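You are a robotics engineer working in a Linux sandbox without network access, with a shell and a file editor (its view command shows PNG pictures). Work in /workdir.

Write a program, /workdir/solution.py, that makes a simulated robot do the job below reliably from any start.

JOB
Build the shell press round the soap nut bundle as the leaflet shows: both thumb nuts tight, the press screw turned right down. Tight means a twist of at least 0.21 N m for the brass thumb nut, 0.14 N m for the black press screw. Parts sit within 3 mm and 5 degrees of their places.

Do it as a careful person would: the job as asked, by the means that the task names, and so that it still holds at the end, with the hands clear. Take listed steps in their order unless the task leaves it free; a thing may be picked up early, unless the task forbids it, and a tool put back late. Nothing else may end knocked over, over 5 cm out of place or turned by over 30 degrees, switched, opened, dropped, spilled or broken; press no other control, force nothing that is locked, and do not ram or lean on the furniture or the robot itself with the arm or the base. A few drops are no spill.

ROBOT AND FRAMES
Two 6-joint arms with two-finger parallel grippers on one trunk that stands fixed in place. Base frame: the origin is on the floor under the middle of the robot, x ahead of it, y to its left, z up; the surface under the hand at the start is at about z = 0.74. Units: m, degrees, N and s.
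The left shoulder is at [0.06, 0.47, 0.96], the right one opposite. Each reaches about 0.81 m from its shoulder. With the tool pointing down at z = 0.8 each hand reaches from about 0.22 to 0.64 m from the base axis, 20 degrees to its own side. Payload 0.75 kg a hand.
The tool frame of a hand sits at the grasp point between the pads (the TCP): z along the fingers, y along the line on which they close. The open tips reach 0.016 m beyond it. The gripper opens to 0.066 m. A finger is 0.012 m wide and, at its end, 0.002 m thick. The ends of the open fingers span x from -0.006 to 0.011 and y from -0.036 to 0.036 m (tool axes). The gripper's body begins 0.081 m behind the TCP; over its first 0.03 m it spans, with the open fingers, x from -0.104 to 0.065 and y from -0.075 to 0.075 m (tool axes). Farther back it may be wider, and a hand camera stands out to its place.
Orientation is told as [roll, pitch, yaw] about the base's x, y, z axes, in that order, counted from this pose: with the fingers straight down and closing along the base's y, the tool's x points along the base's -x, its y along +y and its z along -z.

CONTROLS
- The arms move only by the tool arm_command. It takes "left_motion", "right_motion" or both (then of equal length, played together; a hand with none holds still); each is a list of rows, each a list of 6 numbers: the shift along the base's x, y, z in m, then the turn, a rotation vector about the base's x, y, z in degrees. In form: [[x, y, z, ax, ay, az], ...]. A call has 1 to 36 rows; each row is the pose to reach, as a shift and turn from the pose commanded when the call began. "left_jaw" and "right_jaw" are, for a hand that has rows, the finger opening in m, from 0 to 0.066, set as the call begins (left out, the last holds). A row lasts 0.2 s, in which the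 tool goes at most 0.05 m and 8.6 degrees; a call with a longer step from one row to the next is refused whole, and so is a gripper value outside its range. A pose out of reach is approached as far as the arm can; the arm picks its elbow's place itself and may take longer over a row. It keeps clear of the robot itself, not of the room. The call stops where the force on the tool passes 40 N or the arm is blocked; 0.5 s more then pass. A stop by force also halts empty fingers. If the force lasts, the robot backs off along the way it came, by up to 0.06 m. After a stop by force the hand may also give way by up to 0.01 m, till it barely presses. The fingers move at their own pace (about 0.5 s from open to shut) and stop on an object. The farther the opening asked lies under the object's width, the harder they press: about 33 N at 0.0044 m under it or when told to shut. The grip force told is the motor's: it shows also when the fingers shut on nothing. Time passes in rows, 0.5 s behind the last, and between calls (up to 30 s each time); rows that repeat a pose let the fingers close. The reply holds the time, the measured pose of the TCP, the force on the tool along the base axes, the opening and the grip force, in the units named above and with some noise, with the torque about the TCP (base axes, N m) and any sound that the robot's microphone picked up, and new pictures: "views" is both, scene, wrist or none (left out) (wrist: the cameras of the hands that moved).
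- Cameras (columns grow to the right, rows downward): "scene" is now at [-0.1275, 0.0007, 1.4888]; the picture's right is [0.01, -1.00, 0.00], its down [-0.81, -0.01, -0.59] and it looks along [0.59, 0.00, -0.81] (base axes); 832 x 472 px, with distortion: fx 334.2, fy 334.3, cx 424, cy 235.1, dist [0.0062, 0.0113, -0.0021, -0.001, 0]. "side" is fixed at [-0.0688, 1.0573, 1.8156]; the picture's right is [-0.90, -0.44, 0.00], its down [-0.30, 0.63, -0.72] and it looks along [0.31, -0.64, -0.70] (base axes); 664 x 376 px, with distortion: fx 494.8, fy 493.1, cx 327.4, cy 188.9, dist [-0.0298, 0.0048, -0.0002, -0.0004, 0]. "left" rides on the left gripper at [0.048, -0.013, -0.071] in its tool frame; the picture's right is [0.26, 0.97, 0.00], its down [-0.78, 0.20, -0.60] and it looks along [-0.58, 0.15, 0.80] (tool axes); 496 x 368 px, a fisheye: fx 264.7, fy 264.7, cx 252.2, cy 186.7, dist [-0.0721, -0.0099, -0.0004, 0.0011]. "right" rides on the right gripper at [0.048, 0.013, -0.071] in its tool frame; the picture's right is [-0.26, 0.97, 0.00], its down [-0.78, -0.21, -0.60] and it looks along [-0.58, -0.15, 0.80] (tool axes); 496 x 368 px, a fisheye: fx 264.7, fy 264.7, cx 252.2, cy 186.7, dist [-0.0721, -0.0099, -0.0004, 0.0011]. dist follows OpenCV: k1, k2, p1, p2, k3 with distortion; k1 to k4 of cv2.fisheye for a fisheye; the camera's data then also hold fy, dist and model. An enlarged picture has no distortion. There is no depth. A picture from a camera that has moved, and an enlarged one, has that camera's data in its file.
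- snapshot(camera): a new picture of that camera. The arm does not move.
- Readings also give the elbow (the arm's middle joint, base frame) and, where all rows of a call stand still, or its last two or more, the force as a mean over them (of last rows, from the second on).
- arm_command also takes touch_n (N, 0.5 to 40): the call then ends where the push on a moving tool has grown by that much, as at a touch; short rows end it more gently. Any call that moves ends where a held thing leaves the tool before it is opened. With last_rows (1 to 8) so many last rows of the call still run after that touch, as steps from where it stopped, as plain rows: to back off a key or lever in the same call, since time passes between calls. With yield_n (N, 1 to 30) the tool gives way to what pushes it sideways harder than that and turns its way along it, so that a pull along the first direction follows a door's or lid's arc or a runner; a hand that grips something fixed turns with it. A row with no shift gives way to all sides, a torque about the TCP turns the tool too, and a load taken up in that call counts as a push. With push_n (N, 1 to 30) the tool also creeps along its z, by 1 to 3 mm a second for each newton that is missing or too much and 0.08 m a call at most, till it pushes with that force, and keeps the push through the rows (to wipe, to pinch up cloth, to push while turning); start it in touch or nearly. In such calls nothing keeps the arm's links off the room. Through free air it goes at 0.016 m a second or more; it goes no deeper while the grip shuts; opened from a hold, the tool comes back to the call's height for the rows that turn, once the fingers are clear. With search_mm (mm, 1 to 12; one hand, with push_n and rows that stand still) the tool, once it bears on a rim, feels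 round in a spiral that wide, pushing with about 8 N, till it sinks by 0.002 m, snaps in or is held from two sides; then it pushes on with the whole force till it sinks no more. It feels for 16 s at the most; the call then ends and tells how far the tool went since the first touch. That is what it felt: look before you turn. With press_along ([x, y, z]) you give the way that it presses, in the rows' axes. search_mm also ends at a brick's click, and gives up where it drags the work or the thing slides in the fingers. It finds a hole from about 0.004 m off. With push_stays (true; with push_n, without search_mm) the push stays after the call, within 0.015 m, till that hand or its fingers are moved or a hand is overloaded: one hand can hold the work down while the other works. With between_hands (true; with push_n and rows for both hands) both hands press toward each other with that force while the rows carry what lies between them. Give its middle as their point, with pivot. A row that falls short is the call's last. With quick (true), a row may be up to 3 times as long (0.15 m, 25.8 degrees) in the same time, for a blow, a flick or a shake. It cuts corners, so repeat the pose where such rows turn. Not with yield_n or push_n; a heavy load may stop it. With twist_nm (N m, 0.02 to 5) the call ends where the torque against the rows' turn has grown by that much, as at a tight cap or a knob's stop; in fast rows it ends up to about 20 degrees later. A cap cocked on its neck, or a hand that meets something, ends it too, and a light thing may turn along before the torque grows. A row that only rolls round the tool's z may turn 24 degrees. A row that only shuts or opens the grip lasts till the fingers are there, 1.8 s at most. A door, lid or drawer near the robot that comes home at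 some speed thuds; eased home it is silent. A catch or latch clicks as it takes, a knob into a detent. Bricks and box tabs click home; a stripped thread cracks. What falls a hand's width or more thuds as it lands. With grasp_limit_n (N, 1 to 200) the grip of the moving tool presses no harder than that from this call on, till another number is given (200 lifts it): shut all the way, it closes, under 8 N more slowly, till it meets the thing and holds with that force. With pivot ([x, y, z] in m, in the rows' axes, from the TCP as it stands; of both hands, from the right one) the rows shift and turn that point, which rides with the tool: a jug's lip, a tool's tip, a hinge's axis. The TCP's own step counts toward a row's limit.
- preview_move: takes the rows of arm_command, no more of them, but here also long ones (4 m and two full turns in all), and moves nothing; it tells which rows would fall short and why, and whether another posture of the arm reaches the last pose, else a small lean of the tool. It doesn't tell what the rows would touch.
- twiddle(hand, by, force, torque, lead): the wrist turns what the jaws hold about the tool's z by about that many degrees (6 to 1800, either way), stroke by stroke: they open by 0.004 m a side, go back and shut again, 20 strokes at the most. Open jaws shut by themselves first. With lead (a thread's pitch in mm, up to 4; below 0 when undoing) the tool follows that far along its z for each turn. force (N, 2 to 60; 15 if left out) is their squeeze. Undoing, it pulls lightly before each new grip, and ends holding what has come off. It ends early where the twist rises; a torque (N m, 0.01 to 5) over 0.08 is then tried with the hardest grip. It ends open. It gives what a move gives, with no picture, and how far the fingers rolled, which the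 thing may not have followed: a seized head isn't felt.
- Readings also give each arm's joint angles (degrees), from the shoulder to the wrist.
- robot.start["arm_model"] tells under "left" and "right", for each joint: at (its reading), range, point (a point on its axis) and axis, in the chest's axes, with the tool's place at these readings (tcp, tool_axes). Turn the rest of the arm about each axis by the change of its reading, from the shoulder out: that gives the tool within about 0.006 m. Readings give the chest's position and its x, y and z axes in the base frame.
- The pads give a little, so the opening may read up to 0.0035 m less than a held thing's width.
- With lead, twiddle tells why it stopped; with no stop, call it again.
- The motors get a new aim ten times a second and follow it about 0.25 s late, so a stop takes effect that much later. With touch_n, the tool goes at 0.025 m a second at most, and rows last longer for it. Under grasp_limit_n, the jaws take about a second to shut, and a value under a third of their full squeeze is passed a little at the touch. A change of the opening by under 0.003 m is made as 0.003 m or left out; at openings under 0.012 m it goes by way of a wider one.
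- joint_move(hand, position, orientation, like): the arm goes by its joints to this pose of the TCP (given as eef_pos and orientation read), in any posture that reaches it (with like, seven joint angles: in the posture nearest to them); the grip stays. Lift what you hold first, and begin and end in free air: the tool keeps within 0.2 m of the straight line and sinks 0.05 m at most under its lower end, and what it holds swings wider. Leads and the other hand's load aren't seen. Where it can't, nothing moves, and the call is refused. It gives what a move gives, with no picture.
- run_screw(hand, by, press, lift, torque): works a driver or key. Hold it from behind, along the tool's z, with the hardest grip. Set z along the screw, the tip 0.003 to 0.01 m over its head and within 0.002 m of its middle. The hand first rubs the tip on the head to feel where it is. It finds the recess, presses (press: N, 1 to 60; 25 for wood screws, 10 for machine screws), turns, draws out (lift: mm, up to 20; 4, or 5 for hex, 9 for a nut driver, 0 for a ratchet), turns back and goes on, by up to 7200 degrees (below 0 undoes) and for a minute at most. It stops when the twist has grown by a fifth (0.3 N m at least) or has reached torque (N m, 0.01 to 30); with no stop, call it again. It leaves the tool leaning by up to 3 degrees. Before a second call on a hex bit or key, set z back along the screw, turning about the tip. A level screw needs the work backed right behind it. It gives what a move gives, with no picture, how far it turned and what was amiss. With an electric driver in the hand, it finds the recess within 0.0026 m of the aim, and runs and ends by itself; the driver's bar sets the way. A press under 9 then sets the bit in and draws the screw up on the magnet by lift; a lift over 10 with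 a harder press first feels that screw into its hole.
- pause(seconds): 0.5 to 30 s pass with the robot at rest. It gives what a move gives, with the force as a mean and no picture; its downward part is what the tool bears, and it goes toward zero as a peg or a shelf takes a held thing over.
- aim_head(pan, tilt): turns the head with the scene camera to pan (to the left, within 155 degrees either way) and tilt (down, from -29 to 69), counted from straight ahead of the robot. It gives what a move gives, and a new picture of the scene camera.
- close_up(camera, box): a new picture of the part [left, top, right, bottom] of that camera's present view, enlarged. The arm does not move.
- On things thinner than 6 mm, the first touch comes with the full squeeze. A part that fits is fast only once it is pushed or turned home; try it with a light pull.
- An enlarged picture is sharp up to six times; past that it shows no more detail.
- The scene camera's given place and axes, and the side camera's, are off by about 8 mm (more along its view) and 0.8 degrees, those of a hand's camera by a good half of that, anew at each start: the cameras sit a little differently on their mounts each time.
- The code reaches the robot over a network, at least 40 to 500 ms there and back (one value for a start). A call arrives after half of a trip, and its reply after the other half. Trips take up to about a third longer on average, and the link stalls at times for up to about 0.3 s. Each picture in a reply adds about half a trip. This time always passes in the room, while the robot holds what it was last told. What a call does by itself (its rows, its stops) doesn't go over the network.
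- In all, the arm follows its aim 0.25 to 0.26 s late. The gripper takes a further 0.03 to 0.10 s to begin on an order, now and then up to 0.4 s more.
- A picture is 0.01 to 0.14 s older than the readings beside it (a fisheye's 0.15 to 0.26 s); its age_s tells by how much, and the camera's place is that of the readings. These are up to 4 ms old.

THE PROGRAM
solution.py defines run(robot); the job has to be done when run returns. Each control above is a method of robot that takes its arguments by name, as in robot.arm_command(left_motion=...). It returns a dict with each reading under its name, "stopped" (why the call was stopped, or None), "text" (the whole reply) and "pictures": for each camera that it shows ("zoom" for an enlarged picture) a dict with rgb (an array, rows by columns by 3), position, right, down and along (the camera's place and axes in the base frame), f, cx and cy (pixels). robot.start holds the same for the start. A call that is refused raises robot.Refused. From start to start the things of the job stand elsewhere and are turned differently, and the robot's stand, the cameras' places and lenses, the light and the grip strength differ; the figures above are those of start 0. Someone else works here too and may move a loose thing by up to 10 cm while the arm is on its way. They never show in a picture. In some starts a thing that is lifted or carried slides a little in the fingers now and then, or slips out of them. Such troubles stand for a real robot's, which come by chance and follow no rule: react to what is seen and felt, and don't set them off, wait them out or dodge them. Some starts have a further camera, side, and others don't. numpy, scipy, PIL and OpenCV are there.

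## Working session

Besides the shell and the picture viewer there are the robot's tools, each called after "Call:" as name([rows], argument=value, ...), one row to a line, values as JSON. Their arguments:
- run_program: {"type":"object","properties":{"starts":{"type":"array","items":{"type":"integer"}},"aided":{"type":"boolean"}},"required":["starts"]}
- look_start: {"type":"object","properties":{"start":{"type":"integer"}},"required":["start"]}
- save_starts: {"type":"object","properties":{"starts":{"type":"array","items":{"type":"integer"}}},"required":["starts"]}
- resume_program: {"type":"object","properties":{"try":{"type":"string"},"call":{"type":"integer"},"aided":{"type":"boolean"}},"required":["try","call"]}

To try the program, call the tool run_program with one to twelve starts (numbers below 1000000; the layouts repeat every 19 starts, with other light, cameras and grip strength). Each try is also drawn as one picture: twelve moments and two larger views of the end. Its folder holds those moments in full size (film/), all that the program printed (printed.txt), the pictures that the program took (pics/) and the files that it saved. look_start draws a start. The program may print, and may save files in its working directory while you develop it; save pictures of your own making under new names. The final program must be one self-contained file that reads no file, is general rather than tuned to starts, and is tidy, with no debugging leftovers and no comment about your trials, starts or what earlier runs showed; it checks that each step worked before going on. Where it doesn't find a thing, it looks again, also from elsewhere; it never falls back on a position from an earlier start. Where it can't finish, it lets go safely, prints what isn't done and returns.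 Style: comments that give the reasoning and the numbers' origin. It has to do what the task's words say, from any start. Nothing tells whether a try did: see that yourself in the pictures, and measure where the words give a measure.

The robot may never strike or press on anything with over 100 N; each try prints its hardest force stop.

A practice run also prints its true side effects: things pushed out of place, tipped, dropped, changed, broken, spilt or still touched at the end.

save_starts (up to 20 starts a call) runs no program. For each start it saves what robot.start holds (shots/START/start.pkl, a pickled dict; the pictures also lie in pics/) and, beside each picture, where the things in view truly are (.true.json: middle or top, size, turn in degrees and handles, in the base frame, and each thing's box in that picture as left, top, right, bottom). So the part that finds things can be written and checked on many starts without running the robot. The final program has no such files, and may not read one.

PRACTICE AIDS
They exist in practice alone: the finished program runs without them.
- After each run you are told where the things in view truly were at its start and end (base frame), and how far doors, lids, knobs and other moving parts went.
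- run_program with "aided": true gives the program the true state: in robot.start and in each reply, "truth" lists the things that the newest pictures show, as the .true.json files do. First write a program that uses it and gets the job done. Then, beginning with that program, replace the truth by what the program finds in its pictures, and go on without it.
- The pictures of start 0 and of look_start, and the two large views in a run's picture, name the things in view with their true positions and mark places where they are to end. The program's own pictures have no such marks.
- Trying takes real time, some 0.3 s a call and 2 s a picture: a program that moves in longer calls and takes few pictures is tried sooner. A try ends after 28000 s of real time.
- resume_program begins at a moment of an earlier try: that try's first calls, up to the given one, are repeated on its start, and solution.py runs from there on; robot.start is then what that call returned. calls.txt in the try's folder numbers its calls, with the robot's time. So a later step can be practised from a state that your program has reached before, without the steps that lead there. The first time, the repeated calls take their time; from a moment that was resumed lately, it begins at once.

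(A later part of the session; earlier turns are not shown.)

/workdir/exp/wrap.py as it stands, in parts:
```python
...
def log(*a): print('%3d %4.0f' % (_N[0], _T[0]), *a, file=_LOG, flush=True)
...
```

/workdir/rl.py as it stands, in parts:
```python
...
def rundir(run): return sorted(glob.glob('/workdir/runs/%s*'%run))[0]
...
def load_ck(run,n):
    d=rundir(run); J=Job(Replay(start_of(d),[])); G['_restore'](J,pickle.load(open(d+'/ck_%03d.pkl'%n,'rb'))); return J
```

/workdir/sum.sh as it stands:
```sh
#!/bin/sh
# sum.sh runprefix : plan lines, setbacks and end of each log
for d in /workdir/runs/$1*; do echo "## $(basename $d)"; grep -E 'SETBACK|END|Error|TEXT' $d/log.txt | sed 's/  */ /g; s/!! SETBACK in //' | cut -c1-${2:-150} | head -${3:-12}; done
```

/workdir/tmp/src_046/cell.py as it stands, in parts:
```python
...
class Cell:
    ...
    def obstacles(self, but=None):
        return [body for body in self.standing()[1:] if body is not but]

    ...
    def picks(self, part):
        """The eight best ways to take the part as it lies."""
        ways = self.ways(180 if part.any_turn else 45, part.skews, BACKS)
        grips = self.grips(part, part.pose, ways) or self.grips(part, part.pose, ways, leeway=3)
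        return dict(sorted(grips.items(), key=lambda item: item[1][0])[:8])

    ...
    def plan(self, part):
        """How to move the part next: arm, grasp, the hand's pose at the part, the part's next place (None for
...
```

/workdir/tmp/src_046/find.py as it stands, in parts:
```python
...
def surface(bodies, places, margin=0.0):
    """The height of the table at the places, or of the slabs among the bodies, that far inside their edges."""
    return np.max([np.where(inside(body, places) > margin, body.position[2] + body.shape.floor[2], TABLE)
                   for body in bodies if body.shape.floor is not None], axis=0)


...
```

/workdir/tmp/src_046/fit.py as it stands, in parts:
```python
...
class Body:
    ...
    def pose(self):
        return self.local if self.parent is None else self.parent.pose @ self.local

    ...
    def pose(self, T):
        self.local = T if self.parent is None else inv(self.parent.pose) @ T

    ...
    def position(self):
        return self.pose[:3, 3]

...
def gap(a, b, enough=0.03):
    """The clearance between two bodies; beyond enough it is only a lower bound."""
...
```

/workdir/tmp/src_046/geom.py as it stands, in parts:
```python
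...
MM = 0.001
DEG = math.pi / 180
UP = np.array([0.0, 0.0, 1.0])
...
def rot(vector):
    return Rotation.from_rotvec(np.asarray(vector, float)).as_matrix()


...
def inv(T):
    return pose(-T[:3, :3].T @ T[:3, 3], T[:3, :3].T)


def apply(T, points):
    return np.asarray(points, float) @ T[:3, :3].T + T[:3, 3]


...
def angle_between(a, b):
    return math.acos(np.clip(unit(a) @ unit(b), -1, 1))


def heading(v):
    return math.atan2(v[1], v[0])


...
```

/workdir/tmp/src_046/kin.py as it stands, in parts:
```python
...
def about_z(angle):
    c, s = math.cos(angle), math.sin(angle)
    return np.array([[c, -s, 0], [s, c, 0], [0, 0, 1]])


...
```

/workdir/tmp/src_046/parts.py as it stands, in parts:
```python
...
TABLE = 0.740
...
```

Call:
run_program(starts=[54,55,58,61,64,65,66,67,68,69,70,71])

```text
start 54: the program ran to its end; ended at 1263 s after 627 calls; force stops 0; side effects: none; picture: runs/046_start54/film.png
truly, at the start (base frame, m): red press frame middle [0.543, -0.031, 0.823], turned -88.0 degrees; drip cup middle [0.518, 0.101, 0.77], turned 92.0 degrees; black sieve plate middle [0.591, 0.211, 0.756], turned -88.0 degrees; press basket middle [0.648, -0.022, 0.772], turned 163.0 degrees; brown soap nut bundle middle [0.501, 0.208, 0.763], turned -88.0 degrees; wooden ram middle [0.437, 0.205, 0.763], turned -62.0 degrees; red press bridge middle [0.397, -0.273, 0.755], turned 131.0 degrees; brass thumb nut middle [0.545, -0.2, 0.755], turned 112.0 degrees; brass thumb nut middle [0.583, -0.307, 0.755], turned -151.0 degrees; black press screw middle [0.614, -0.229, 0.773], turned -88.0 degrees; teal parts board middle [0.528, -0.031, 0.755], turned -88.0 degrees; shell press leaflet middle [0.809, 0.031, 0.873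], turned -88.0 degrees
truly, at the end (base frame, m): red press frame middle [0.26, -0.038, 0.815], turned -87.0 degrees; drip cup middle [0.261, -0.039, 0.778], turned 165.0 degrees; black sieve plate middle [0.261, -0.039, 0.802], turned -116.0 degrees; press basket middle [0.261, -0.038, 0.828], turned -85.0 degrees; brown soap nut bundle middle [0.26, -0.038, 0.819], turned -136.0 degrees; wooden ram middle [0.261, -0.038, 0.849], turned -90.0 degrees; red press bridge middle [0.26, -0.039, 0.876], turned -88.0 degrees; brass thumb nut middle [0.257, 0.028, 0.888], turned 160.0 degrees; brass thumb nut middle [0.264, -0.104, 0.888], turned -122.0 degrees; black press screw middle [0.26, -0.039, 0.89], turned -50.0 degrees; teal t-shirt middle [0.511, 0.543, 0.772], its own corners (two of the hem, then the upper outer ends) [[0.515, 0.464, 0.741], [0.507, 0.536, 0.741], [0.609, 0.592, 0.741], [0.434, 0.488, 0.741]], the middle of its top edge [0.534, 0.627, 0.745], 20% lying open
fitted 9 real 3467 s

start 55: the program ran to its end; ended at 1071 s after 523 calls; force stops 0; side effects: none; picture: runs/046_start55/film.png
truly, at the start (base frame, m): red press frame middle [0.508, 0.061, 0.823], turned 125.0 degrees; drip cup middle [0.595, 0.209, 0.77], turned -92.0 degrees; black sieve plate middle [0.599, 0.317, 0.756], turned 125.0 degrees; press basket middle [0.505, 0.213, 0.772], turned -92.0 degrees; brown soap nut bundle middle [0.509, 0.303, 0.763], turned -92.0 degrees; wooden ram middle [0.402, 0.296, 0.763], turned -151.0 degrees; red press bridge middle [0.403, -0.144, 0.763], turned 106.0 degrees; brass thumb nut middle [0.539, -0.106, 0.755], turned 161.0 degrees; brass thumb nut middle [0.504, -0.217, 0.755], turned -92.0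 degrees; black press screw middle [0.592, -0.141, 0.773], turned -92.0 degrees; teal parts board middle [0.52, 0.062, 0.755], turned -92.0 degrees
truly, at the end (base frame, m): red press frame middle [0.268, -0.024, 0.815], turned 97.0 degrees; drip cup middle [0.269, -0.024, 0.778], turned -95.0 degrees; black sieve plate middle [0.269, -0.024, 0.802], turned 103.0 degrees; press basket middle [0.268, -0.025, 0.828], turned -135.0 degrees; brown soap nut bundle middle [0.269, -0.024, 0.819], turned -128.0 degrees; wooden ram middle [0.268, -0.025, 0.849], turned 167.0 degrees; red press bridge middle [0.268, -0.024, 0.876], turned 98.0 degrees; brass thumb nut middle [0.26, 0.042, 0.888], turned -143.0 degrees; brass thumb nut middle [0.277, -0.089, 0.888], turned -74.0 degrees; black press screw middle [0.268, -0.024, 0.89], turned -71.0 degrees; teal t-shirt middle [0.511, 0.643, 0.772], its own corners (two of the hem, then the upper outer ends) [[0.515, 0.564, 0.741], [0.507, 0.636, 0.741], [0.609, 0.692, 0.741], [0.434, 0.588, 0.741]], the middle of its top edge [0.534, 0.727, 0.745], 20% lying open
fitted 9 real 2903 s

start 58: the program ran to its end; ended at 1552 s after 687 calls; force stops 0; side effects: none; picture: runs/046_start58/film.png
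truly, at the start (base frame, m): red press frame middle [0.527, 0.073, 0.823], turned 164.0 degrees; drip cup middle [0.644, 0.196, 0.77], turned -79.0 degrees; black sieve plate middle [0.563, 0.323, 0.756], turned -97.0 degrees; press basket middle [0.518, 0.187, 0.772], turned -91.0 degrees; brown soap nut bundle middle [0.502, 0.257, 0.763], turned 74.0 degrees; wooden ram middle [0.434, 0.198, 0.763], turned 96.0 degrees; red press bridge middle [0.413, -0.135, 0.761], turned 75.0 degrees; brass thumb nut middle [0.53, -0.109, 0.755], turned -118.0 degrees; brass thumb nut middle [0.573, -0.24, 0.755], turned 105.0 degrees; black press screw middle [0.609, -0.166, 0.773], turned -91.0 degrees; teal parts board middle [0.534, 0.036, 0.755], turned -91.0 degrees
truly, at the end (base frame, m): red press frame middle [0.274, -0.026, 0.815], turned -95.0 degrees; drip cup middle [0.275, -0.026, 0.778], turned 86.0 degrees; black sieve plate middle [0.275, -0.027, 0.802], turned -152.0 degrees; press basket middle [0.275, -0.027, 0.828], turned -127.0 degrees; brown soap nut bundle middle [0.274, -0.027, 0.819], turned 29.0 degrees; wooden ram middle [0.275, -0.028, 0.849], turned 70.0 degrees; red press bridge middle [0.274, -0.026, 0.876], turned 85.0 degrees; brass thumb nut middle [0.28, 0.04, 0.888], turned -110.0 degrees; brass thumb nut middle [0.268, -0.091, 0.888], turned 122.0 degrees; black press screw middle [0.274, -0.026, 0.89], turned -73.0 degrees; teal t-shirt middle [0.511, 0.593, 0.772], its own corners (two of the hem, then the upper outer ends) [[0.515, 0.514, 0.741], [0.507, 0.586, 0.741], [0.609, 0.642, 0.741], [0.434, 0.538, 0.741]], the middle of its top edge [0.534, 0.677, 0.745], 20% lying open
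fitted 9 real 4160 s

start 61: the program ran to its end; ended at 1169 s after 569 calls; force stops 0; side effects: none; picture: runs/046_start61/film.png
truly, at the start (base frame, m): red press frame middle [0.516, -0.091, 0.823], turned -91.0 degrees; drip cup middle [0.622, -0.085, 0.77], turned -77.0 degrees; black sieve plate middle [0.574, 0.149, 0.756], turned -91.0 degrees; press basket middle [0.497, 0.048, 0.772], turned -58.0 degrees; brown soap nut bundle middle [0.485, 0.15, 0.763], turned -91.0 degrees; wooden ram middle [0.649, 0.198, 0.763], turned 159.0 degrees; red press bridge middle [0.394, -0.305, 0.76], turned -2.0 degrees; brass thumb nut middle [0.506, -0.215, 0.755], turned 63.0 degrees; brass thumb nut middle [0.516, -0.348, 0.755], turned 88.0 degrees; black press screw middle [0.596, -0.242, 0.773], turned -29.0 degrees; teal parts board middle [0.501, -0.09, 0.755], turned -91.0 degrees
truly, at the end (base frame, m): red press frame middle [0.262, -0.038, 0.815], turned -89.0 degrees; drip cup middle [0.262, -0.039, 0.778], turned 84.0 degrees; black sieve plate middle [0.262, -0.039, 0.802], turned 179.0 degrees; press basket middle [0.261, -0.039, 0.828], turned -66.0 degrees; brown soap nut bundle middle [0.261, -0.038, 0.819], turned -130.0 degrees; wooden ram middle [0.262, -0.038, 0.849], turned 90.0 degrees; red press bridge middle [0.261, -0.039, 0.876], turned 91.0 degrees; brass thumb nut middle [0.26, 0.028, 0.888], turned 71.0 degrees; brass thumb nut middle [0.263, -0.104, 0.888], turned 131.0 degrees; black press screw middle [0.261, -0.039, 0.89], turned -138.0 degrees; teal t-shirt middle [0.511, 0.493, 0.772], its own corners (two of the hem, then the upper outer ends) [[0.515, 0.414, 0.741], [0.507, 0.486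, 0.741], [0.609, 0.543, 0.741], [0.434, 0.438, 0.741]], the middle of its top edge [0.533, 0.577, 0.745], 20% lying open
fitted 9 real 3041 s

start 64: the program ran to its end; ended at 1482 s after 656 calls; force stops 0; side effects: none; picture: runs/046_start64/film.png
truly, at the start (base frame, m): red press frame middle [0.511, 0.004, 0.823], turned -25.0 degrees; drip cup middle [0.621, 0.169, 0.77], turned 84.0 degrees; black sieve plate middle [0.629, 0.307, 0.756], turned 168.0 degrees; press basket middle [0.512, 0.236, 0.772], turned 118.0 degrees; brown soap nut bundle middle [0.545, 0.335, 0.759], turned -57.0 degrees; wooden ram middle [0.409, 0.242, 0.763], turned -18.0 degrees; red press bridge middle [0.445, -0.18, 0.765], turned -90.0 degrees; brass thumb nut middle [0.525, -0.14, 0.755], turned -90.0 degrees; brass thumb nut middle [0.549, -0.225, 0.755], turned 115.0 degrees; black press screw middle [0.61, -0.18, 0.773], turned -90.0 degrees; teal parts board middle [0.53, 0.02, 0.755], turned -90.0 degrees
truly, at the end (base frame, m): red press frame middle [0.27, -0.004, 0.815], turned -85.0 degrees; drip cup middle [0.27, -0.005, 0.778], turned 86.0 degrees; black sieve plate middle [0.271, -0.005, 0.802], turned 106.0 degrees; press basket middle [0.271, -0.005, 0.828], turned 80.0 degrees; brown soap nut bundle middle [0.27, -0.005, 0.819], turned 133.0 degrees; wooden ram middle [0.271, -0.006, 0.849], turned -39.0 degrees; red press bridge middle [0.27, -0.004, 0.876], turned -85.0 degrees; brass thumb nut middle [0.264, 0.062, 0.888], turned -69.0 degrees; brass thumb nut middle [0.276, -0.07, 0.888], turned 148.0 degrees; black press screw middle [0.27, -0.004, 0.89], turned -59.0 degrees; teal t-shirt middle [0.511,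 0.593, 0.772], its own corners (two of the hem, then the upper outer ends) [[0.515, 0.514, 0.741], [0.507, 0.586, 0.741], [0.609, 0.642, 0.741], [0.434, 0.538, 0.741]], the middle of its top edge [0.534, 0.677, 0.745], 20% lying open
fitted 9 real 3895 s

start 65: the program ran to its end; ended at 1278 s after 600 calls; force stops 0; side effects: none; picture: runs/046_start65/film.png
truly, at the start (base frame, m): red press frame middle [0.581, 0.017, 0.823], turned 8.0 degrees; drip cup middle [0.625, 0.143, 0.77], turned -89.0 degrees; black sieve plate middle [0.407, 0.184, 0.756], turned -121.0 degrees; press basket middle [0.507, 0.141, 0.772], turned -88.0 degrees; brown soap nut bundle middle [0.563, 0.229, 0.763], turned 58.0 degrees; wooden ram middle [0.681, 0.28, 0.76], turned -86.0 degrees; red press bridge middle [0.414, -0.175, 0.761], turned -55.0 degrees; brass thumb nut middle [0.512, -0.158, 0.755], turned 102.0 degrees; brass thumb nut middle [0.475, -0.305, 0.755], turned 65.0 degrees; black press screw middle [0.617, -0.206, 0.773], turned -88.0 degrees; teal parts board middle [0.532, -0.008, 0.755], turned -88.0 degrees; teal t-shirt middle [0.511, 0.543, 0.772], its own corners (two of the hem, then the upper outer ends) [[0.515, 0.464, 0.741], [0.507, 0.536, 0.741], [0.609, 0.592, 0.741], [0.434, 0.488, 0.741]], the middle of its top edge [0.534, 0.627, 0.745], 20% lying open
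truly, at the end (base frame, m): red press frame middle [0.266, -0.042, 0.815], turned 86.0 degrees; drip cup middle [0.266, -0.043, 0.778], turned -92.0 degrees; black sieve plate middle [0.266, -0.043, 0.802], turned -155.0 degrees; press basket middle [0.266, -0.042, 0.828], turned -122.0 degrees; brown soap nut bundle middle [0.267, -0.041, 0.819], turned 15.0 degrees; wooden ram middle [0.267, -0.043, 0.849], turned -120.0 degrees; red press bridge middle [0.266, -0.043, 0.876], turned 86.0 degrees; brass thumb nut middle [0.271, 0.023, 0.888], turned 122.0 degrees; brass thumb nut middle [0.261, -0.108, 0.888], turned 89.0 degrees; black press screw middle [0.266, -0.043, 0.89], turned -58.0 degrees; teal t-shirt middle [0.511, 0.543, 0.772], its own corners (two of the hem, then the upper outer ends) [[0.515, 0.464, 0.741], [0.507, 0.536, 0.741], [0.609, 0.592, 0.741], [0.434, 0.488, 0.741]], the middle of its top edge [0.534, 0.627, 0.745], 20% lying open
fitted 9 real 3209 s

start 66: the program ran to its end; ended at 1665 s after 697 calls; force stops 0; side effects: none; picture: runs/046_start66/film.png
truly, at the start (base frame, m): red press frame middle [0.545, 0.02, 0.823], turned -90.0 degrees; drip cup middle [0.658, 0.099, 0.77], turned 179.0 degrees; black sieve plate middle [0.639, 0.318, 0.756], turned 44.0 degrees; press basket middle [0.632, 0.174, 0.772], turned -79.0 degrees; brown soap nut bundle middle [0.487, 0.226, 0.763], turned -64.0 degrees; wooden ram middle [0.402, 0.17, 0.763], turned 178.0 degrees; red press bridge middle [0.445, -0.18, 0.765], turned -90.0 degrees; brass thumb nut middle [0.497, -0.147, 0.755], turned -150.0 degrees; brass thumb nut middle [0.508, -0.251, 0.755], turned 87.0 degrees; black press screw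 middle [0.578, -0.166, 0.773], turned 52.0 degrees; teal parts board middle [0.53, 0.02, 0.755], turned -90.0 degrees
truly, at the end (base frame, m): red press frame middle [0.273, -0.034, 0.815], turned -87.0 degrees; drip cup middle [0.273, -0.034, 0.778], turned 41.0 degrees; black sieve plate middle [0.273, -0.035, 0.802], turned -25.0 degrees; press basket middle [0.273, -0.034, 0.828], turned -86.0 degrees; brown soap nut bundle middle [0.273, -0.034, 0.819], turned -91.0 degrees; wooden ram middle [0.273, -0.034, 0.849], turned 151.0 degrees; red press bridge middle [0.273, -0.034, 0.876], turned -87.0 degrees; brass thumb nut middle [0.276, -0.099, 0.888], turned -133.0 degrees; brass thumb nut middle [0.27, 0.032, 0.888], turned 100.0 degrees; black press screw middle [0.273, -0.034, 0.89], turned 74.0 degrees; teal t-shirt middle [0.511, 0.593, 0.772], its own corners (two of the hem, then the upper outer ends) [[0.515, 0.514, 0.741], [0.507, 0.586, 0.741], [0.609, 0.642, 0.741], [0.434, 0.538, 0.741]], the middle of its top edge [0.534, 0.677, 0.745], 20% lying open
fitted 9 real 4106 s

start 67: the program ran to its end; ended at 1494 s after 723 calls; force stops 0; side effects: none; picture: runs/046_start67/film.png
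truly, at the start (base frame, m): red press frame middle [0.574, -0.113, 0.823], turned -20.0 degrees; drip cup middle [0.607, 0.089, 0.77], turned -51.0 degrees; black sieve plate middle [0.616, 0.187, 0.756], turned -80.0 degrees; press basket middle [0.503, 0.074, 0.772], turned -89.0 degrees; brown soap nut bundle middle [0.384, 0.159, 0.763], turned -97.0 degrees; wooden ram middle [0.43, 0.069, 0.763], turned -48.0 degrees; red press bridge middle [0.388, -0.231, 0.755], turned 72.0 degrees; brass thumb nut middle [0.535, -0.232, 0.755], turned -160.0 degrees; brass thumb nut middle [0.589, -0.332, 0.755], turned -171.0 degrees; black press screw middle [0.607, -0.275, 0.773], turned -89.0 degrees; teal parts board middle [0.525, -0.076, 0.755], turned -89.0 degrees
truly, at the end (base frame, m): red press frame middle [0.27, -0.044, 0.815], turned -86.0 degrees; drip cup middle [0.27, -0.044, 0.778], turned -68.0 degrees; black sieve plate middle [0.27, -0.044, 0.802], turned 75.0 degrees; press basket middle [0.27, -0.044, 0.828], turned -105.0 degrees; brown soap nut bundle middle [0.269, -0.046, 0.819], turned -112.0 degrees; wooden ram middle [0.27, -0.044, 0.849], turned -74.0 degrees; red press bridge middle [0.271, -0.044, 0.876], turned 94.0 degrees; brass thumb nut middle [0.265, 0.022, 0.888], turned -127.0 degrees; brass thumb nut middle [0.275, -0.109, 0.888], turned -171.0 degrees; black press screw middle [0.271, -0.044, 0.89], turned -70.0 degrees; teal t-shirt middle [0.511, 0.493, 0.772], its own corners (two of the hem, then the upper outer ends) [[0.515, 0.414, 0.741], [0.507, 0.486, 0.741], [0.609, 0.542, 0.741], [0.434, 0.438, 0.741]], the middle of its top edge [0.534, 0.577, 0.745], 20% lying open
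fitted 9 real 3882 s

start 68: the program ran to its end; ended at 1423 s after 686 calls; force stops 0; side effects: none; picture: runs/046_start68/film.png
truly, at the start (base frame, m): red press frame middle [0.551, -0.022, 0.823], turned -18.0 degrees; drip cup middle [0.601, 0.121, 0.77], turned -93.0 degrees; black sieve plate middle [0.621, 0.232, 0.756], turned 100.0 degrees; press basket middle [0.52, 0.157, 0.772], turned 0.0 degrees; brown soap nut bundle middle [0.516, 0.216, 0.763], turned -93.0 degrees; wooden ram middle [0.431, 0.149, 0.763], turned -77.0 degrees; red press bridge middle [0.4, -0.172, 0.762], turned 95.0 degrees; brass thumb nut middle [0.555, -0.156, 0.755], turned 48.0 degrees; brass thumb nut middle [0.508, -0.291, 0.755], turned 56.0 degrees; black press screw middle [0.591, -0.229, 0.773], turned -93.0 degrees; teal parts board middle [0.522, -0.024, 0.755], turned -93.0 degrees
truly, at the end (base frame, m): red press frame middle [0.277, -0.022, 0.815], turned -84.0 degrees; drip cup middle [0.277, -0.021, 0.778], turned -108.0 degrees; black sieve plate middle [0.278, -0.022, 0.802], turned 93.0 degrees; press basket middle [0.278, -0.021, 0.828], turned -36.0 degrees; brown soap nut bundle middle [0.277, -0.021, 0.819], turned -119.0 degrees; wooden ram middle [0.278, -0.021, 0.849], turned -112.0 degrees; red press bridge middle [0.277, -0.022, 0.876], turned 96.0 degrees; brass thumb nut middle [0.283, -0.088, 0.888], turned 46.0 degrees; brass thumb nut middle [0.27, 0.044, 0.888], turned 61.0 degrees; black press screw middle [0.277, -0.022, 0.89], turned -80.0 degrees; teal t-shirt middle [0.511, 0.543, 0.772], its own corners (two of the hem, then the upper outer ends) [[0.515, 0.464, 0.741], [0.507, 0.536, 0.741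], [0.609, 0.592, 0.741], [0.434, 0.488, 0.741]], the middle of its top edge [0.534, 0.627, 0.745], 20% lying open
fitted 9 real 3911 s

start 69: the program ran to its end; ended at 1168 s after 590 calls; force stops 0; side effects: none; picture: runs/046_start69/film.png
truly, at the start (base frame, m): red press frame middle [0.503, -0.123, 0.823], turned 4.0 degrees; drip cup middle [0.635, 0.125, 0.77], turned -173.0 degrees; black sieve plate middle [0.592, 0.211, 0.756], turned -38.0 degrees; press basket middle [0.65, -0.154, 0.772], turned -91.0 degrees; brown soap nut bundle middle [0.493, 0.078, 0.763], turned -1.0 degrees; wooden ram middle [0.386, 0.16, 0.761], turned -175.0 degrees; red press bridge middle [0.445, -0.38, 0.754], turned 119.0 degrees; brass thumb nut middle [0.55, -0.239, 0.755], turned 73.0 degrees; brass thumb nut middle [0.596, -0.344, 0.755], turned 95.0 degrees; black press screw middle [0.613, -0.276, 0.773], turned -91.0 degrees; teal parts board middle [0.535, -0.075, 0.755], turned -91.0 degrees
truly, at the end (base frame, m): red press frame middle [0.273, -0.038, 0.815], turned -86.0 degrees; drip cup middle [0.274, -0.038, 0.778], turned 159.0 degrees; black sieve plate middle [0.274, -0.038, 0.802], turned -74.0 degrees; press basket middle [0.274, -0.038, 0.828], turned 64.0 degrees; brown soap nut bundle middle [0.274, -0.037, 0.819], turned -28.0 degrees; wooden ram middle [0.274, -0.037, 0.849], turned -151.0 degrees; red press bridge middle [0.273, -0.038, 0.876], turned -86.0 degrees; brass thumb nut middle [0.269, 0.028, 0.888], turned 113.0 degrees; brass thumb nut middle [0.278, -0.104, 0.888], turned 98.0 degrees; black press screw middle [0.273, -0.038, 0.89], turned -74.0 degrees; teal t-shirt middle [0.511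, 0.493, 0.772], its own corners (two of the hem, then the upper outer ends) [[0.515, 0.414, 0.741], [0.507, 0.486, 0.741], [0.609, 0.543, 0.741], [0.434, 0.438, 0.741]], the middle of its top edge [0.533, 0.577, 0.745], 20% lying open
fitted 9 real 3086 s

start 70: the program ran to its end; ended at 1112 s after 568 calls; force stops 0; side effects: none; picture: runs/046_start70/film.png
truly, at the start (base frame, m): red press frame middle [0.577, 0.034, 0.823], turned -166.0 degrees; drip cup middle [0.639, 0.17, 0.77], turned -63.0 degrees; black sieve plate middle [0.6, 0.26, 0.756], turned -90.0 degrees; press basket middle [0.51, 0.17, 0.772], turned -90.0 degrees; brown soap nut bundle middle [0.518, 0.285, 0.763], turned -96.0 degrees; wooden ram middle [0.419, 0.251, 0.763], turned -2.0 degrees; red press bridge middle [0.393, -0.189, 0.755], turned 80.0 degrees; brass thumb nut middle [0.551, -0.11, 0.755], turned -104.0 degrees; brass thumb nut middle [0.489, -0.159, 0.755], turned -54.0 degrees; black press screw middle [0.61, -0.18, 0.773], turned -90.0 degrees; teal parts board middle [0.53, 0.02, 0.755], turned -90.0 degrees
truly, at the end (base frame, m): red press frame middle [0.276, -0.027, 0.815], turned -92.0 degrees; drip cup middle [0.276, -0.028, 0.778], turned 71.0 degrees; black sieve plate middle [0.276, -0.028, 0.802], turned -125.0 degrees; press basket middle [0.277, -0.028, 0.828], turned -121.0 degrees; brown soap nut bundle middle [0.275, -0.027, 0.819], turned -141.0 degrees; wooden ram middle [0.277, -0.028, 0.849], turned -45.0 degrees; red press bridge middle [0.276, -0.027, 0.876], turned 88.0 degrees; brass thumb nut middle [0.279, 0.039, 0.888], turned -84.0 degrees; brass thumb nut middle [0.273, -0.093, 0.888], turned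 -24.0 degrees; black press screw middle [0.276, -0.027, 0.89], turned -66.0 degrees; teal t-shirt middle [0.511, 0.593, 0.772], its own corners (two of the hem, then the upper outer ends) [[0.515, 0.514, 0.741], [0.507, 0.586, 0.741], [0.609, 0.642, 0.741], [0.434, 0.538, 0.741]], the middle of its top edge [0.534, 0.677, 0.745], 20% lying open
fitted 9 real 2985 s

start 71: the program ran to its end; ended at 1262 s after 655 calls; force stops 0; side effects: none; picture: runs/046_start71/film.png
truly, at the start (base frame, m): red press frame middle [0.575, -0.047, 0.823], turned -10.0 degrees; drip cup middle [0.658, 0.125, 0.77], turned 179.0 degrees; black sieve plate middle [0.531, 0.274, 0.756], turned -53.0 degrees; press basket middle [0.505, -0.194, 0.772], turned -3.0 degrees; brown soap nut bundle middle [0.514, 0.198, 0.763], turned -179.0 degrees; wooden ram middle [0.501, 0.1, 0.763], turned 159.0 degrees; red press bridge middle [0.439, -0.255, 0.765], turned -174.0 degrees; brass thumb nut middle [0.585, -0.152, 0.755], turned -37.0 degrees; brass thumb nut middle [0.549, -0.3, 0.755], turned 177.0 degrees; black press screw middle [0.613, -0.225, 0.773], turned -91.0 degrees; teal parts board middle [0.535, -0.024, 0.755], turned -91.0 degrees
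truly, at the end (base frame, m): red press frame middle [0.282, -0.056, 0.815], turned -88.0 degrees; drip cup middle [0.283, -0.056, 0.778], turned -39.0 degrees; black sieve plate middle [0.283, -0.057, 0.802], turned -101.0 degrees; press basket middle [0.284, -0.057, 0.828], turned 16.0 degrees; brown soap nut bundle middle [0.283, -0.057, 0.819], turned 162.0 degrees; wooden ram middle [0.284, -0.057, 0.849], turned 141.0 degrees; red press bridge middle [0.283, -0.057, 0.876], turned -88.0 degrees; brass thumb nut middle [0.284, -0.122, 0.888], turned -5.0 degrees; brass thumb nut middle [0.28, 0.01, 0.888], turned -142.0 degrees; black press screw middle [0.283, -0.057, 0.89], turned -72.0 degrees; teal t-shirt middle [0.51, 0.543, 0.772], its own corners (two of the hem, then the upper outer ends) [[0.515, 0.464, 0.741], [0.507, 0.536, 0.741], [0.609, 0.593, 0.741], [0.434, 0.488, 0.741]], the middle of its top edge [0.533, 0.627, 0.745], 20% lying open
fitted 9 real 3208 s
```

```bash
cd /workdir; export OMP_NUM_THREADS=1; export PYTHONPATH=/workdir:$PYTHONPATH; ./sum.sh 046 125 10; python3 tight.py 046; cat tight.py; diff -r src tmp/src_046 && echo same
```

```text
## 046_start54
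323 589 send : a move ended early: stopped in row 3 (left hand): the held thing left the tool; the commanded pose is now the 
627 1263 END fitted 9 real 3467 s cpu 171
## 046_start55
 32 78 send : a move ended early: stopped in row 6 (right hand): the held thing left the tool; the commanded pose is now the 
 67 143 send : a move ended early: stopped in row 5 (right hand): the held thing left the tool; the commanded pose is now the
523 1071 END fitted 9 real 2903 s cpu 213
## 046_start58
687 1552 END fitted 9 real 4160 s cpu 251
## 046_start61
 98 209 look : the sieve is not where it was
569 1169 END fitted 9 real 3041 s cpu 231
## 046_start64
 62 140 send : a move ended early: stopped in row 5 (right hand): the held thing left the tool; the commanded pose is now the
 95 203 send : a move ended early: stopped in row 3 (right hand): the held thing left the tool; the commanded pose is now the
114 249 look : the cup is not where it was
156 336 send : a move ended early: stopped in row 16 (left hand): the held thing left the tool; the commanded pose is now the
656 1482 END fitted 9 real 3895 s cpu 239
## 046_start65
600 1277 END fitted 9 real 3209 s cpu 217
## 046_start66
260 547 send : a move ended early: stopped in row 8 (right hand): the held thing left the tool; the commanded pose is now the
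272 572 look : the bridge is not where it was
290 606 send : a move ended early: stopped in row 7 (right hand): the held thing left the tool; the commanded pose is now the
697 1665 END fitted 9 real 4106 s cpu 205
## 046_start67
 64 125 send : a move ended early: stopped in row 5 (right hand): the held thing left the tool; the commanded pose is now the
309 572 send : a move ended early: stopped in row 3 (right hand): the held thing left the tool; the commanded pose is now the
723 1494 END fitted 9 real 3882 s cpu 242
## 046_start68
 66 136 send : a move ended early: stopped in row 5 (right hand): the held thing left the tool; the commanded pose is now the
 94 188 send : a move ended early: stopped in row 5 (right hand): the held thing left the tool; the commanded pose is now the
260 476 send : a move ended early: stopped in row 4 (right hand): the held thing left the tool; the commanded pose is now the
686 1422 END fitted 9 real 3911 s cpu 268
## 046_start69
590 1168 END fitted 9 real 3086 s cpu 223
## 046_start70
568 1112 END fitted 9 real 2985 s cpu 182
## 046_start71
 66 128 send : a move ended early: stopped in row 6 (right hand): the held thing left the tool; the commanded pose is now the
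 67 129 send : a move ended early: stopped in row 1 (right hand): the held thing left the tool; the commanded pose is now the
101 190 send : a move ended early: stopped in row 6 (right hand): the held thing left the tool; the commanded pose is now the
222 417 look : the basket is not where it was
655 1262 END fitted 9 real 3208 s cpu 203
start54 nut g24 T .17 .21 .13 !! 0.14S T .18 .24 .21 .16 .13 .16 .20 .22 .22 .18 .22 .22 .23 .25 .15
start54 nut g24 T .27 .23 .15 .19 .17 .23 .22 .19 .19 .28 .15 .19 .23 .19 .19
start54 screw g24 T 0.11S 0.02S
start55 nut g33 T 0.07S 0.01S
start55 nut g33 T 0.05S 0.01S
start55 screw g33 T .01S 0.08S
start58 nut g33 T .30 0.07S .33 .15 .22 .14 .24 .25 .17 .27 .26 .19 .26 .33 .17 .23
start58 nut g33 T .22 .13 .28 .13 .29 .32 .21 .27 .34 .23 .22 .27 .28 .18 .29
start58 screw g33 T .00S .02S
start61 nut g31 T .03S 0.03S
start61 nut g31 T 0.07S 0.05S
start61 screw g30 T 0.11S 0.08S
start64 nut g22 T .21 .19 .16 .17 .10 .18 .18 .13 .19 .12 .10 .16 .19 .13
start64 nut g22 T .12 .17 .10 .14 .14 .15 .14 .18 .21 .11 .17 .22 .11 .14
start64 screw g21 T 0.08S 0.06S
start65 nut g33 T 0.08S 0.07S
start65 nut g33 T 0.03S 0.13S
start65 screw g32 T .02S 0.03S
start66 nut g24 T .18 .21 .09 .20 .24 .20 .22 .24 .12 .17 .16 .14 .17 .20 .24
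start66 nut g24 T .15 .22 .12 .23 .21 .14 .20 .22 .15 .18 .25 .19 .10 .25 .17
start66 screw g24 T 0.02S .01S
start67 nut g21 T .20 .21 .15 .18 .14 .15 .22 .18 .17 .23 .14 .21 .22 .17 .12
start67 nut g21 T .16 .23 .22 .19 .23 .25 .19 .16 .23 .19 .23 .24 .20 .21 .21
start67 screw g21 T 0.05S 0.09S
start68 nut g22 T .21 .25 .22 .22 .19 .27 .18 .17 .27 .21 .20 .25 .18 .25 .18
start68 nut g22 T .21 .25 .18 .22 .21 .17 .26 .21 .20 .21 .23 .16 .18 .20 .20
start68 screw g22 T .03S 0.09S
start69 nut g32 T 0.17S 0.04S
start69 nut g33 T .28 .03S 0.09S
start69 screw g34 T 0.04S .02S
start70 nut g33 T 0.12S 0.17S
start70 nut g33 T 0.18S 0.02S
start70 screw g33 T .04S 0.02S
start71 nut g33 T 0.00S .21 0.10S
start71 nut g33 T 0.09S 0.09S
start71 screw g33 T 0.07S 0.13S
# per nut/screw: yaw past the catch yaw after each step of tighten (aided logs), twists and grip
import sys,re,glob
for d in sorted(glob.glob('/workdir/runs/%s*'%sys.argv[1])):
    cur=None; outs=[]; intight=False
    for l in open(d+'/log.txt'):
        m=re.search(r'== check_placed \w+ (nut|screw)',l)
        if m: cur=dict(name=m.group(1),y0=None,s=[]); outs.append(cur); intight=False
        if not cur: continue
        if '== tighten' in l: intight=True; cur['s'].append('T')
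        if '== pick' in l: intight=False
        m=re.search(r'LOOK.*seat.*TRUE\[.*?\] y(-?\d+)',l)
        if m:
            y=int(m.group(1))
            if cur['y0'] is None: cur['y0']=y
            elif intight: cur['s'].append('[%d]'%((cur['y0']-y+180)%360-180))
        m=re.search(r'tw(-?[\d.]+) g(\d+)(.*)',l)
        if m and intight and (float(m.group(1))>0.08 or 'torque' in m.group(3)): cur['s'].append('%s%s'%(m.group(1)[1:],'S' if 'torque' in m.group(3) else '')); cur['g']=m.group(2)
        if 'SETBACK' in l and intight: cur['s'].append('!!')
    for c in outs:
        if c['s']: print(d[-7:],c['name'],'g'+c.get('g',''),' '.join(c['s']))
same
```

View /workdir/runs/046_start66/film.png

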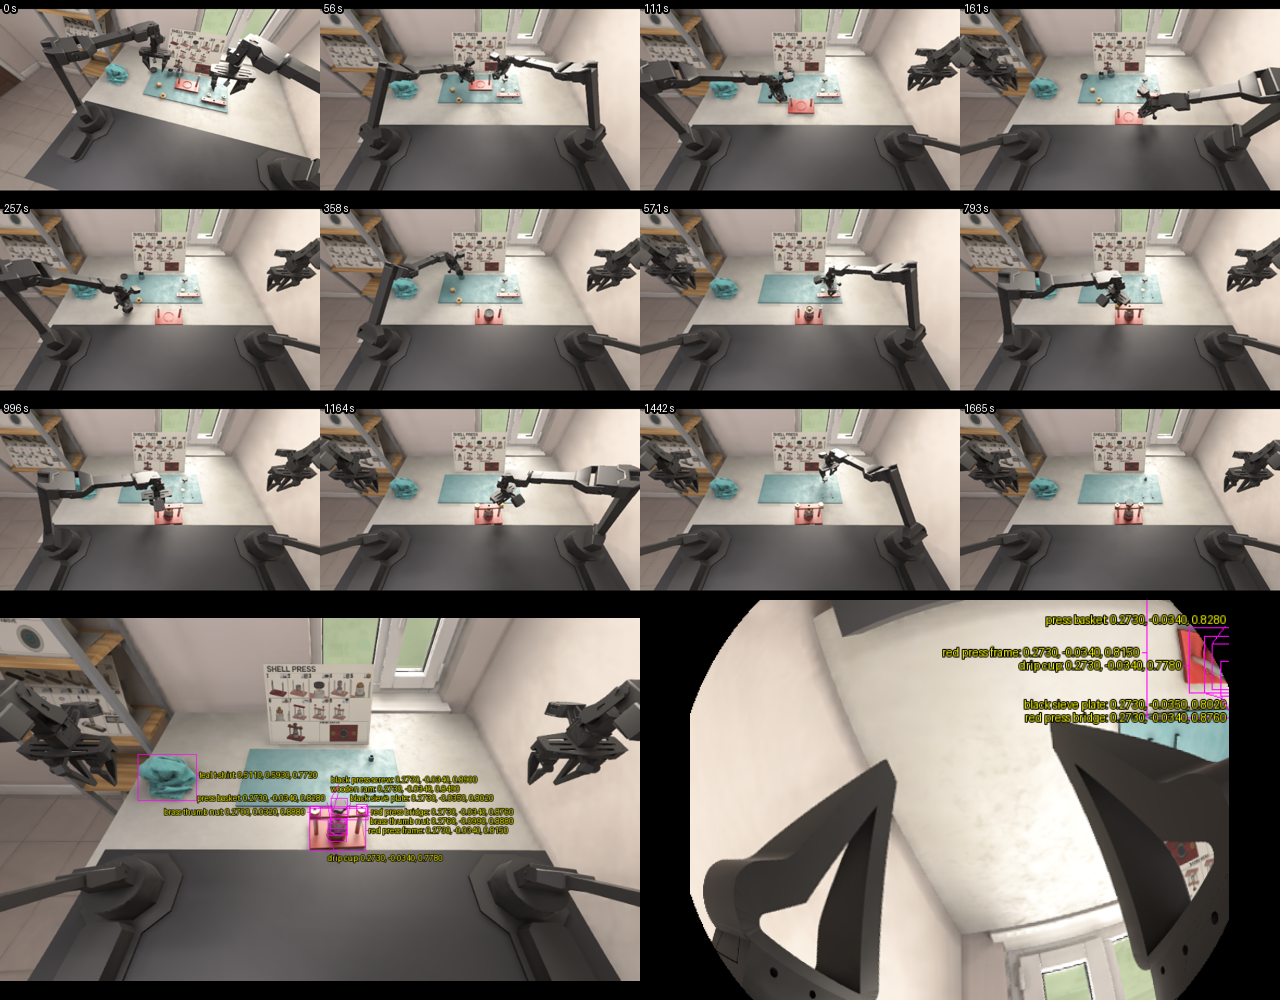

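```bash
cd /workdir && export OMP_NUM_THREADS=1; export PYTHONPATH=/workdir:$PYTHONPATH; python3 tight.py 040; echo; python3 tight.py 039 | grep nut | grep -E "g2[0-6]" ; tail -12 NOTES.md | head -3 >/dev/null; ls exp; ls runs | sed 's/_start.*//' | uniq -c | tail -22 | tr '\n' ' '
```

```text
start19 nut g31 T [1] .00S [8] .27 [9] .25 [10] .21 [10] .32 .25 .23 [12] .32 .29 .21 [15] .22 .29 .21 [17] .23 .30 .22 [18]
start19 nut g31 T [0] 0.14S [10] 0.02S [11]
start19 screw g31 T [-3] 0.05S [8] 0.06S [9]
start20 nut g23 T [3] .25 [6] .17 [7] .17 [9] .19 .14 .21 [10] .20 .16 .22 [11] .20 .13 .17 [13] .22 .15 .18 [14]
start20 nut g23 T [1] .20 [4] .13 [5] [1] .19 .15 .22 [2] .17 .13 .18 [3] .18 .13 .14 [4] .18 .13 .18 [4]
start20 screw g24 T [-16] 0.01S [-8] 0.09S [-7]
start21 nut g33 T [17] 0.00S [23] 0.04S [24]
start21 nut g33 T [4] .23 [10] 0.03S [11] 0.03S [12]
start21 screw g33 T [-18] 0.11S [-7] 0.02S [-5]
start22 nut g30 T [12] .24 [24] 0.04S [25] 0.01S [26]
start22 nut g30 T [-2] .29 [11] 0.13S [12] 0.06S [13]
start22 screw g30 T [-3] 0.01S [17] .01S [17]
start23 nut g24 T [1] .26 [5] .20 [6] .16 [8] .13 .17 .14 [9] .17 .14 .17 [10] .15 .13 .19 [11] .16 .17 .13 [11]
start23 nut g24 T [5] .23 [19] .21 [20] .17 [21] .19 .16 .21 [22] .21 .17 .22 [23] .23 .18 .24 [24] .19 .14 .18 [25]
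start23 screw g24 T [-15] 0.11S [-8] 0.03S [-7]
start24 nut g26 T [14] .20 [22] .20 [23] .10 [23] .19 .32 .20 [24] .16 .20 .15 [25] .21 .24 .11 [27] .16 .22 .13 [28]
start24 nut g26 T [1] .23 [6] .23 [7] .12 [9] .19 .17 .18 [10] .22 .12 .14 [11] .25 .14 .22 [13] .19 .18 .10 [14]
start24 screw g26 T [-18] 0.12S [-9] .02S [-8]
start25 nut g31 T [9] 0.05S [23] .34 [25] 0.04S [25]
start25 nut g32 T [-1] 0.01S [10] 0.11S [11]
start25 screw g32 T [-3] 0.06S [8] 0.12S [10]
start26 nut g33 T [-4] .24 [8] .25 [10] .30 [14] .26 .28 .19 [16] .30 .32 .27 [18] .23 .28 .16 [19] .26 .30 .18 [20]
start26 nut g32 T [2] .20 [10] .17 [11] [17] .21 .22 .20 [19] .27 .19 .24 [20] .21 .21 .25 [21] .16 .21 .24 [22]
start26 screw g33 T [-18] 0.09S [-6] 0.09S [-5]
start29 nut g32 T [15] .21 [23] .25 [24] !! [21] 0.14S T [21] .16 [22] 0.01S [23] .23 [23] .32 [23] .21 .23 .30 [25] .28 .16 .21 [26] .21 .22 .30 [28] .22 .18 .23 [29]
start29 nut g33 T [17] .27 [24] .26 [25] .20 [28] .32 .17 .24 [30] .32 .15 .21 [31] .30 .22 .19 [33] .24 .24 .16 [35]
start29 screw g33 T [-16] 0.09S [-6] 0.13S [-5]
start37 nut g24 T [19] .24 [21] .27 [21] .19 [23] .21 .21 .23 [24] .23 .21 .24 [26] .22 .17 .19 [27] .24 .18 .15 [28]
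start37 nut g24 T [16] .33 [22] .02S [22] .28 [23] .18 [24] .17 .21 .23 [25] .16 .18 .22 [27] .18 .19 .20 [28] .25 .19 .24 [29]
start37 screw g25 T [-13] 0.09S [-3] 0.12S [-2]
start38 nut g33 T [2] 0.18S [9] 0.03S [9]
start38 nut g33 T [5] 0.11S [10] 0.08S [10]
start38 screw g33 T [-5] 0.05S [8] .03S [10]

start31 nut g23 T [15] .16 [21] .19 [22] .14 [24] .24 .16 .16 [25] .19 .19 .14 [27] .23 .19 .13 [28] .12 .21 .28 .22 [29]
start31 nut g23 T [12] .26 [20] .23 [21] .13 [22] .21 .18 .18 [23] .24 .12 .20 [24] .19 .10 .20 [25] .18 .10 .21 [26]
start33 nut g21 T [-5] .18 [5] .20 [5] !! [9] 0.15S T [9] .15 [10] .11 [10] .11 [10] .18 .09 .14 [11] .17 .16 .30 [11] .21 .09 .14 [12] .21 .20 .25 [13]
start33 nut g21 T [1] .23 [4] .24 [5] .17 [6] .18 .11 .19 [8] .25 .13 .17 [9] .18 .11 .20 [10] .21 .12 .15 [11]
start35 nut g26 T [-1] .30 [7] .22 [8] .21 [10] .15 .14 .20 [10] .15 .17 .27 [11] .17 .18 .20 [12] .17 .14 .20 [13]
start35 nut g26 T [0] .31 [7] .30 [8] .21 [8] .16 .20 .24 [10] .18 .17 .21 [11] .19 .14 .23 [12] .21 .16 .20 [13]
ba.py
base.py
drop.py
e1.py
e15.py
e2.py
e3.py
e4.py
e5.py
e6.py
e7.py
e8.py
shapes0.py
twist1.py
twist2.py
twist3.py
twist4.py
wrap.py
      1 025       1 026       1 027       1 028       1 029      10 030       1 031       1 032       1 033       1 034       1 035       1 036       1 037       1 038      12 039      12 040      12 041       1 042       1 043       1 044      12 045      12 046 
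```

```bash
cd /workdir && export OMP_NUM_THREADS=1; export PYTHONPATH=/workdir:$PYTHONPATH; cat > tmp/t70.py <<'E'
# planner coverage for a bridge dropped along its way
from rl import *
import time,re
from scipy.optimize import minimize
run,seed,count=sys.argv[1],int(sys.argv[2]),int(sys.argv[3])
n=[int(l.split()[0]) for l in open(rundir(run)+'/log.txt') if '== fit bridge' in l][0]
J=load_ck(run,n); c=J.cell; part=c.parts[5]; home=part.pose; rng=np.random.default_rng(seed)
skin=part.shape.skin; low=skin[skin[:,2]<0.5*MM]
def floor(p):
    h=surface([c.board,c.frame],p); q=apply(inv(c.board.pose),p)/MM
    for x in (165,235): h=np.where((abs(q[:,0]-x)<4)&(abs(q[:,1]+85)<18),TABLE+18*MM,h)
    return h
def rest(xy,yaw):
    def T(v):
        A=about_z(yaw)@rot([v[0]*DEG,v[1]*DEG,0]); p=low@A.T+np.r_[xy,0]
        return pose(np.r_[xy,(floor(p)-p[:,2]).max()],A)
    g=[(r,p) for r in np.arange(-28,29,2) for p in np.arange(-12,13,1)]
    return T(min(g,key=lambda v:T(v)[2,3]+6*MM*math.cos(v[0]*DEG)*math.cos(v[1]*DEG)+1e-7*abs(v[0])))
ok=0;tot=0
while tot<count:
    s=rng.uniform(0.15,0.9); xy=home[:2,3]*(1-s)+c.frame.position[:2]*s+rng.normal(0,0.035,2)
    if rng.random()<0.35: xy=c.frame.position[:2]+(rng.uniform(0.045,0.11),rng.normal(0,0.03))
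    part.pose=rest(xy,(90+rng.normal(0,18))*DEG)
    if xy[0]<0.22 or min(gap(part,o) for o in c.obstacles(but=part)+[c.board])<-1.5*MM: continue
    tot+=1; t=time.time()
    try:
        arm,grasp,T,place,planned=c.plan(part); ok+=1
        r='%s lean %.0f skew %.0f %s'%(arm.name,math.atan2(grasp[0,2],-grasp[2,2])/DEG,math.asin(grasp[2,1])/DEG,'direct' if place is None else (place[:2,3]/MM).round())
    except Setback as e: r='FAIL picks %d'%len(c.picks(part))
    print(((part.position-c.frame.position)/MM).round(),'t%.0f y%.0f'%(angle_between(part.axis,UP)/DEG,heading(part.pose[:,0])/DEG),r,'%.0fs'%(time.time()-t),flush=True)
print(ok,'of',tot)
E
(timeout 520 python3 tmp/t70.py 046_start55 1 25 > tmp/o1.txt 2>&1 & timeout 520 python3 tmp/t70.py 046_start67 2 25 > tmp/o2.txt 2>&1; wait); cat tmp/o1.txt; echo; cat tmp/o2.txt
```

```text
[ 90. -45.   7.] t10 y106 right lean 8 skew 18 [400.  33.] 7s
[ 86. -11.  17.] t1 y127 right lean -15 skew 0 direct 1s
[100.  -3.   7.] t20 y92 left lean -39 skew 18 [470. 103.] 5s
[101.  27.   7.] t20 y89 left lean -23 skew 18 [470. 103.] 6s
[ 63. -18.  15.] t5 y63 right lean 0 skew 18 direct 1s
[69. 13.  0.] t0 y98 FAIL picks 0 18s
[ 72. -68.   9.] t28 y88 right lean -23 skew 18 [400.  33.] 4s
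[73. -3. 13.] t8 y74 left lean 15 skew 0 direct 1s
[62. -6. 12.] t28 y105 right lean 8 skew 0 direct 0s
[ 100. -116.    8.] t0 y71 right lean 0 skew 0 direct 0s
[ 108. -103.    8.] t0 y101 right lean 0 skew 0 direct 1s
[77. 44.  0.] t0 y89 left lean 15 skew -10 [470. 103.] 10s
[ 80. -71.   5.] t14 y98 right lean 23 skew 18 [400.  33.] 9s
[100. -27.   8.] t20 y83 left lean 46 skew -18 [470. 138.] 5s
[ 48. -76.  16.] t0 y90 right lean 22 skew 0 [400.  33.] 6s
[77. 25. 13.] t6 y80 left lean 15 skew 0 direct 1s
[61. 11. 10.] t28 y93 left lean 8 skew 10 direct 0s
[116.  23.   8.] t0 y97 right lean 0 skew 0 direct 1s
[ 34. -76.  16.] t0 y73 FAIL picks 0 16s
[57. -4. 14.] t14 y70 right lean 0 skew 18 direct 1s
[  90. -100.    5.] t20 y85 right lean -15 skew -10 direct 1s
[70.  7. 12.] t21 y77 left lean 15 skew 0 direct 1s
[  75. -113.   13.] t14 y98 right lean 0 skew 0 direct 1s
[ 97. -59.   7.] t16 y80 right lean -16 skew -18 [400.  33.] 5s
[ 105. -115.   17.] t14 y122 right lean 0 skew 0 direct 0s
23 of 25

[84. 34.  0.] t0 y84 left lean -15 skew 0 [400. 100.] 6s
[ 103. -171.    7.] t20 y85 right lean 0 skew 0 direct 0s
[78. 10.  0.] t0 y97 right lean 0 skew 10 [400. -40.] 11s
[ 98. -43.   7.] t7 y59 right lean 0 skew 10 [400. -40.] 6s
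[ 119. -140.    8.] t0 y103 right lean 0 skew 0 direct 1s
[ 64. -53.  13.] t23 y107 right lean 0 skew 0 direct 1s
[ 119. -194.    8.] t0 y46 right lean 0 skew 0 direct 0s
[ 47. -19.  16.] t0 y77 FAIL picks 0 18s
[90. 11.  4.] t16 y97 right lean -31 skew -18 [400.  65.] 10s
[ 129. -105.    8.] t0 y116 right lean 0 skew 0 direct 1s
[  99. -182.    4.] t16 y91 right lean 0 skew 10 direct 0s
[85. -8.  4.] t16 y97 right lean -31 skew -18 [400.  65.] 10s
[  92. -174.    4.] t16 y87 right lean 0 skew 10 direct 0s
[  88. -144.    6.] t7 y62 right lean 0 skew 0 direct 0s
[  73. -159.    4.] t6 y67 right lean 0 skew 0 direct 0s
[ 110. -171.    7.] t20 y92 right lean -8 skew 0 direct 0s
[ 91. -61.   4.] t16 y96 right lean 8 skew 18 [400. -40.] 5s
[77.  6. 13.] t5 y70 left lean 15 skew 0 direct 1s
[103.  22.   7.] t20 y97 left lean -31 skew 18 [400. -75.] 6s
[  89. -106.    6.] t4 y49 right lean -15 skew 0 direct 0s
[ 98. -53.   5.] t14 y84 right lean -8 skew -18 [400. -75.] 6s
[ 64. -23.  13.] t13 y68 right lean 0 skew 10 direct 1s
[ 94. -43.   5.] t14 y98 right lean -16 skew -18 [400. -75.] 5s
[  66. -165.    4.] t16 y66 right lean 0 skew 10 direct 0s
[  34. -134.   10.] t7 y91 right lean 0 skew 0 direct 0s
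24 of 25
```

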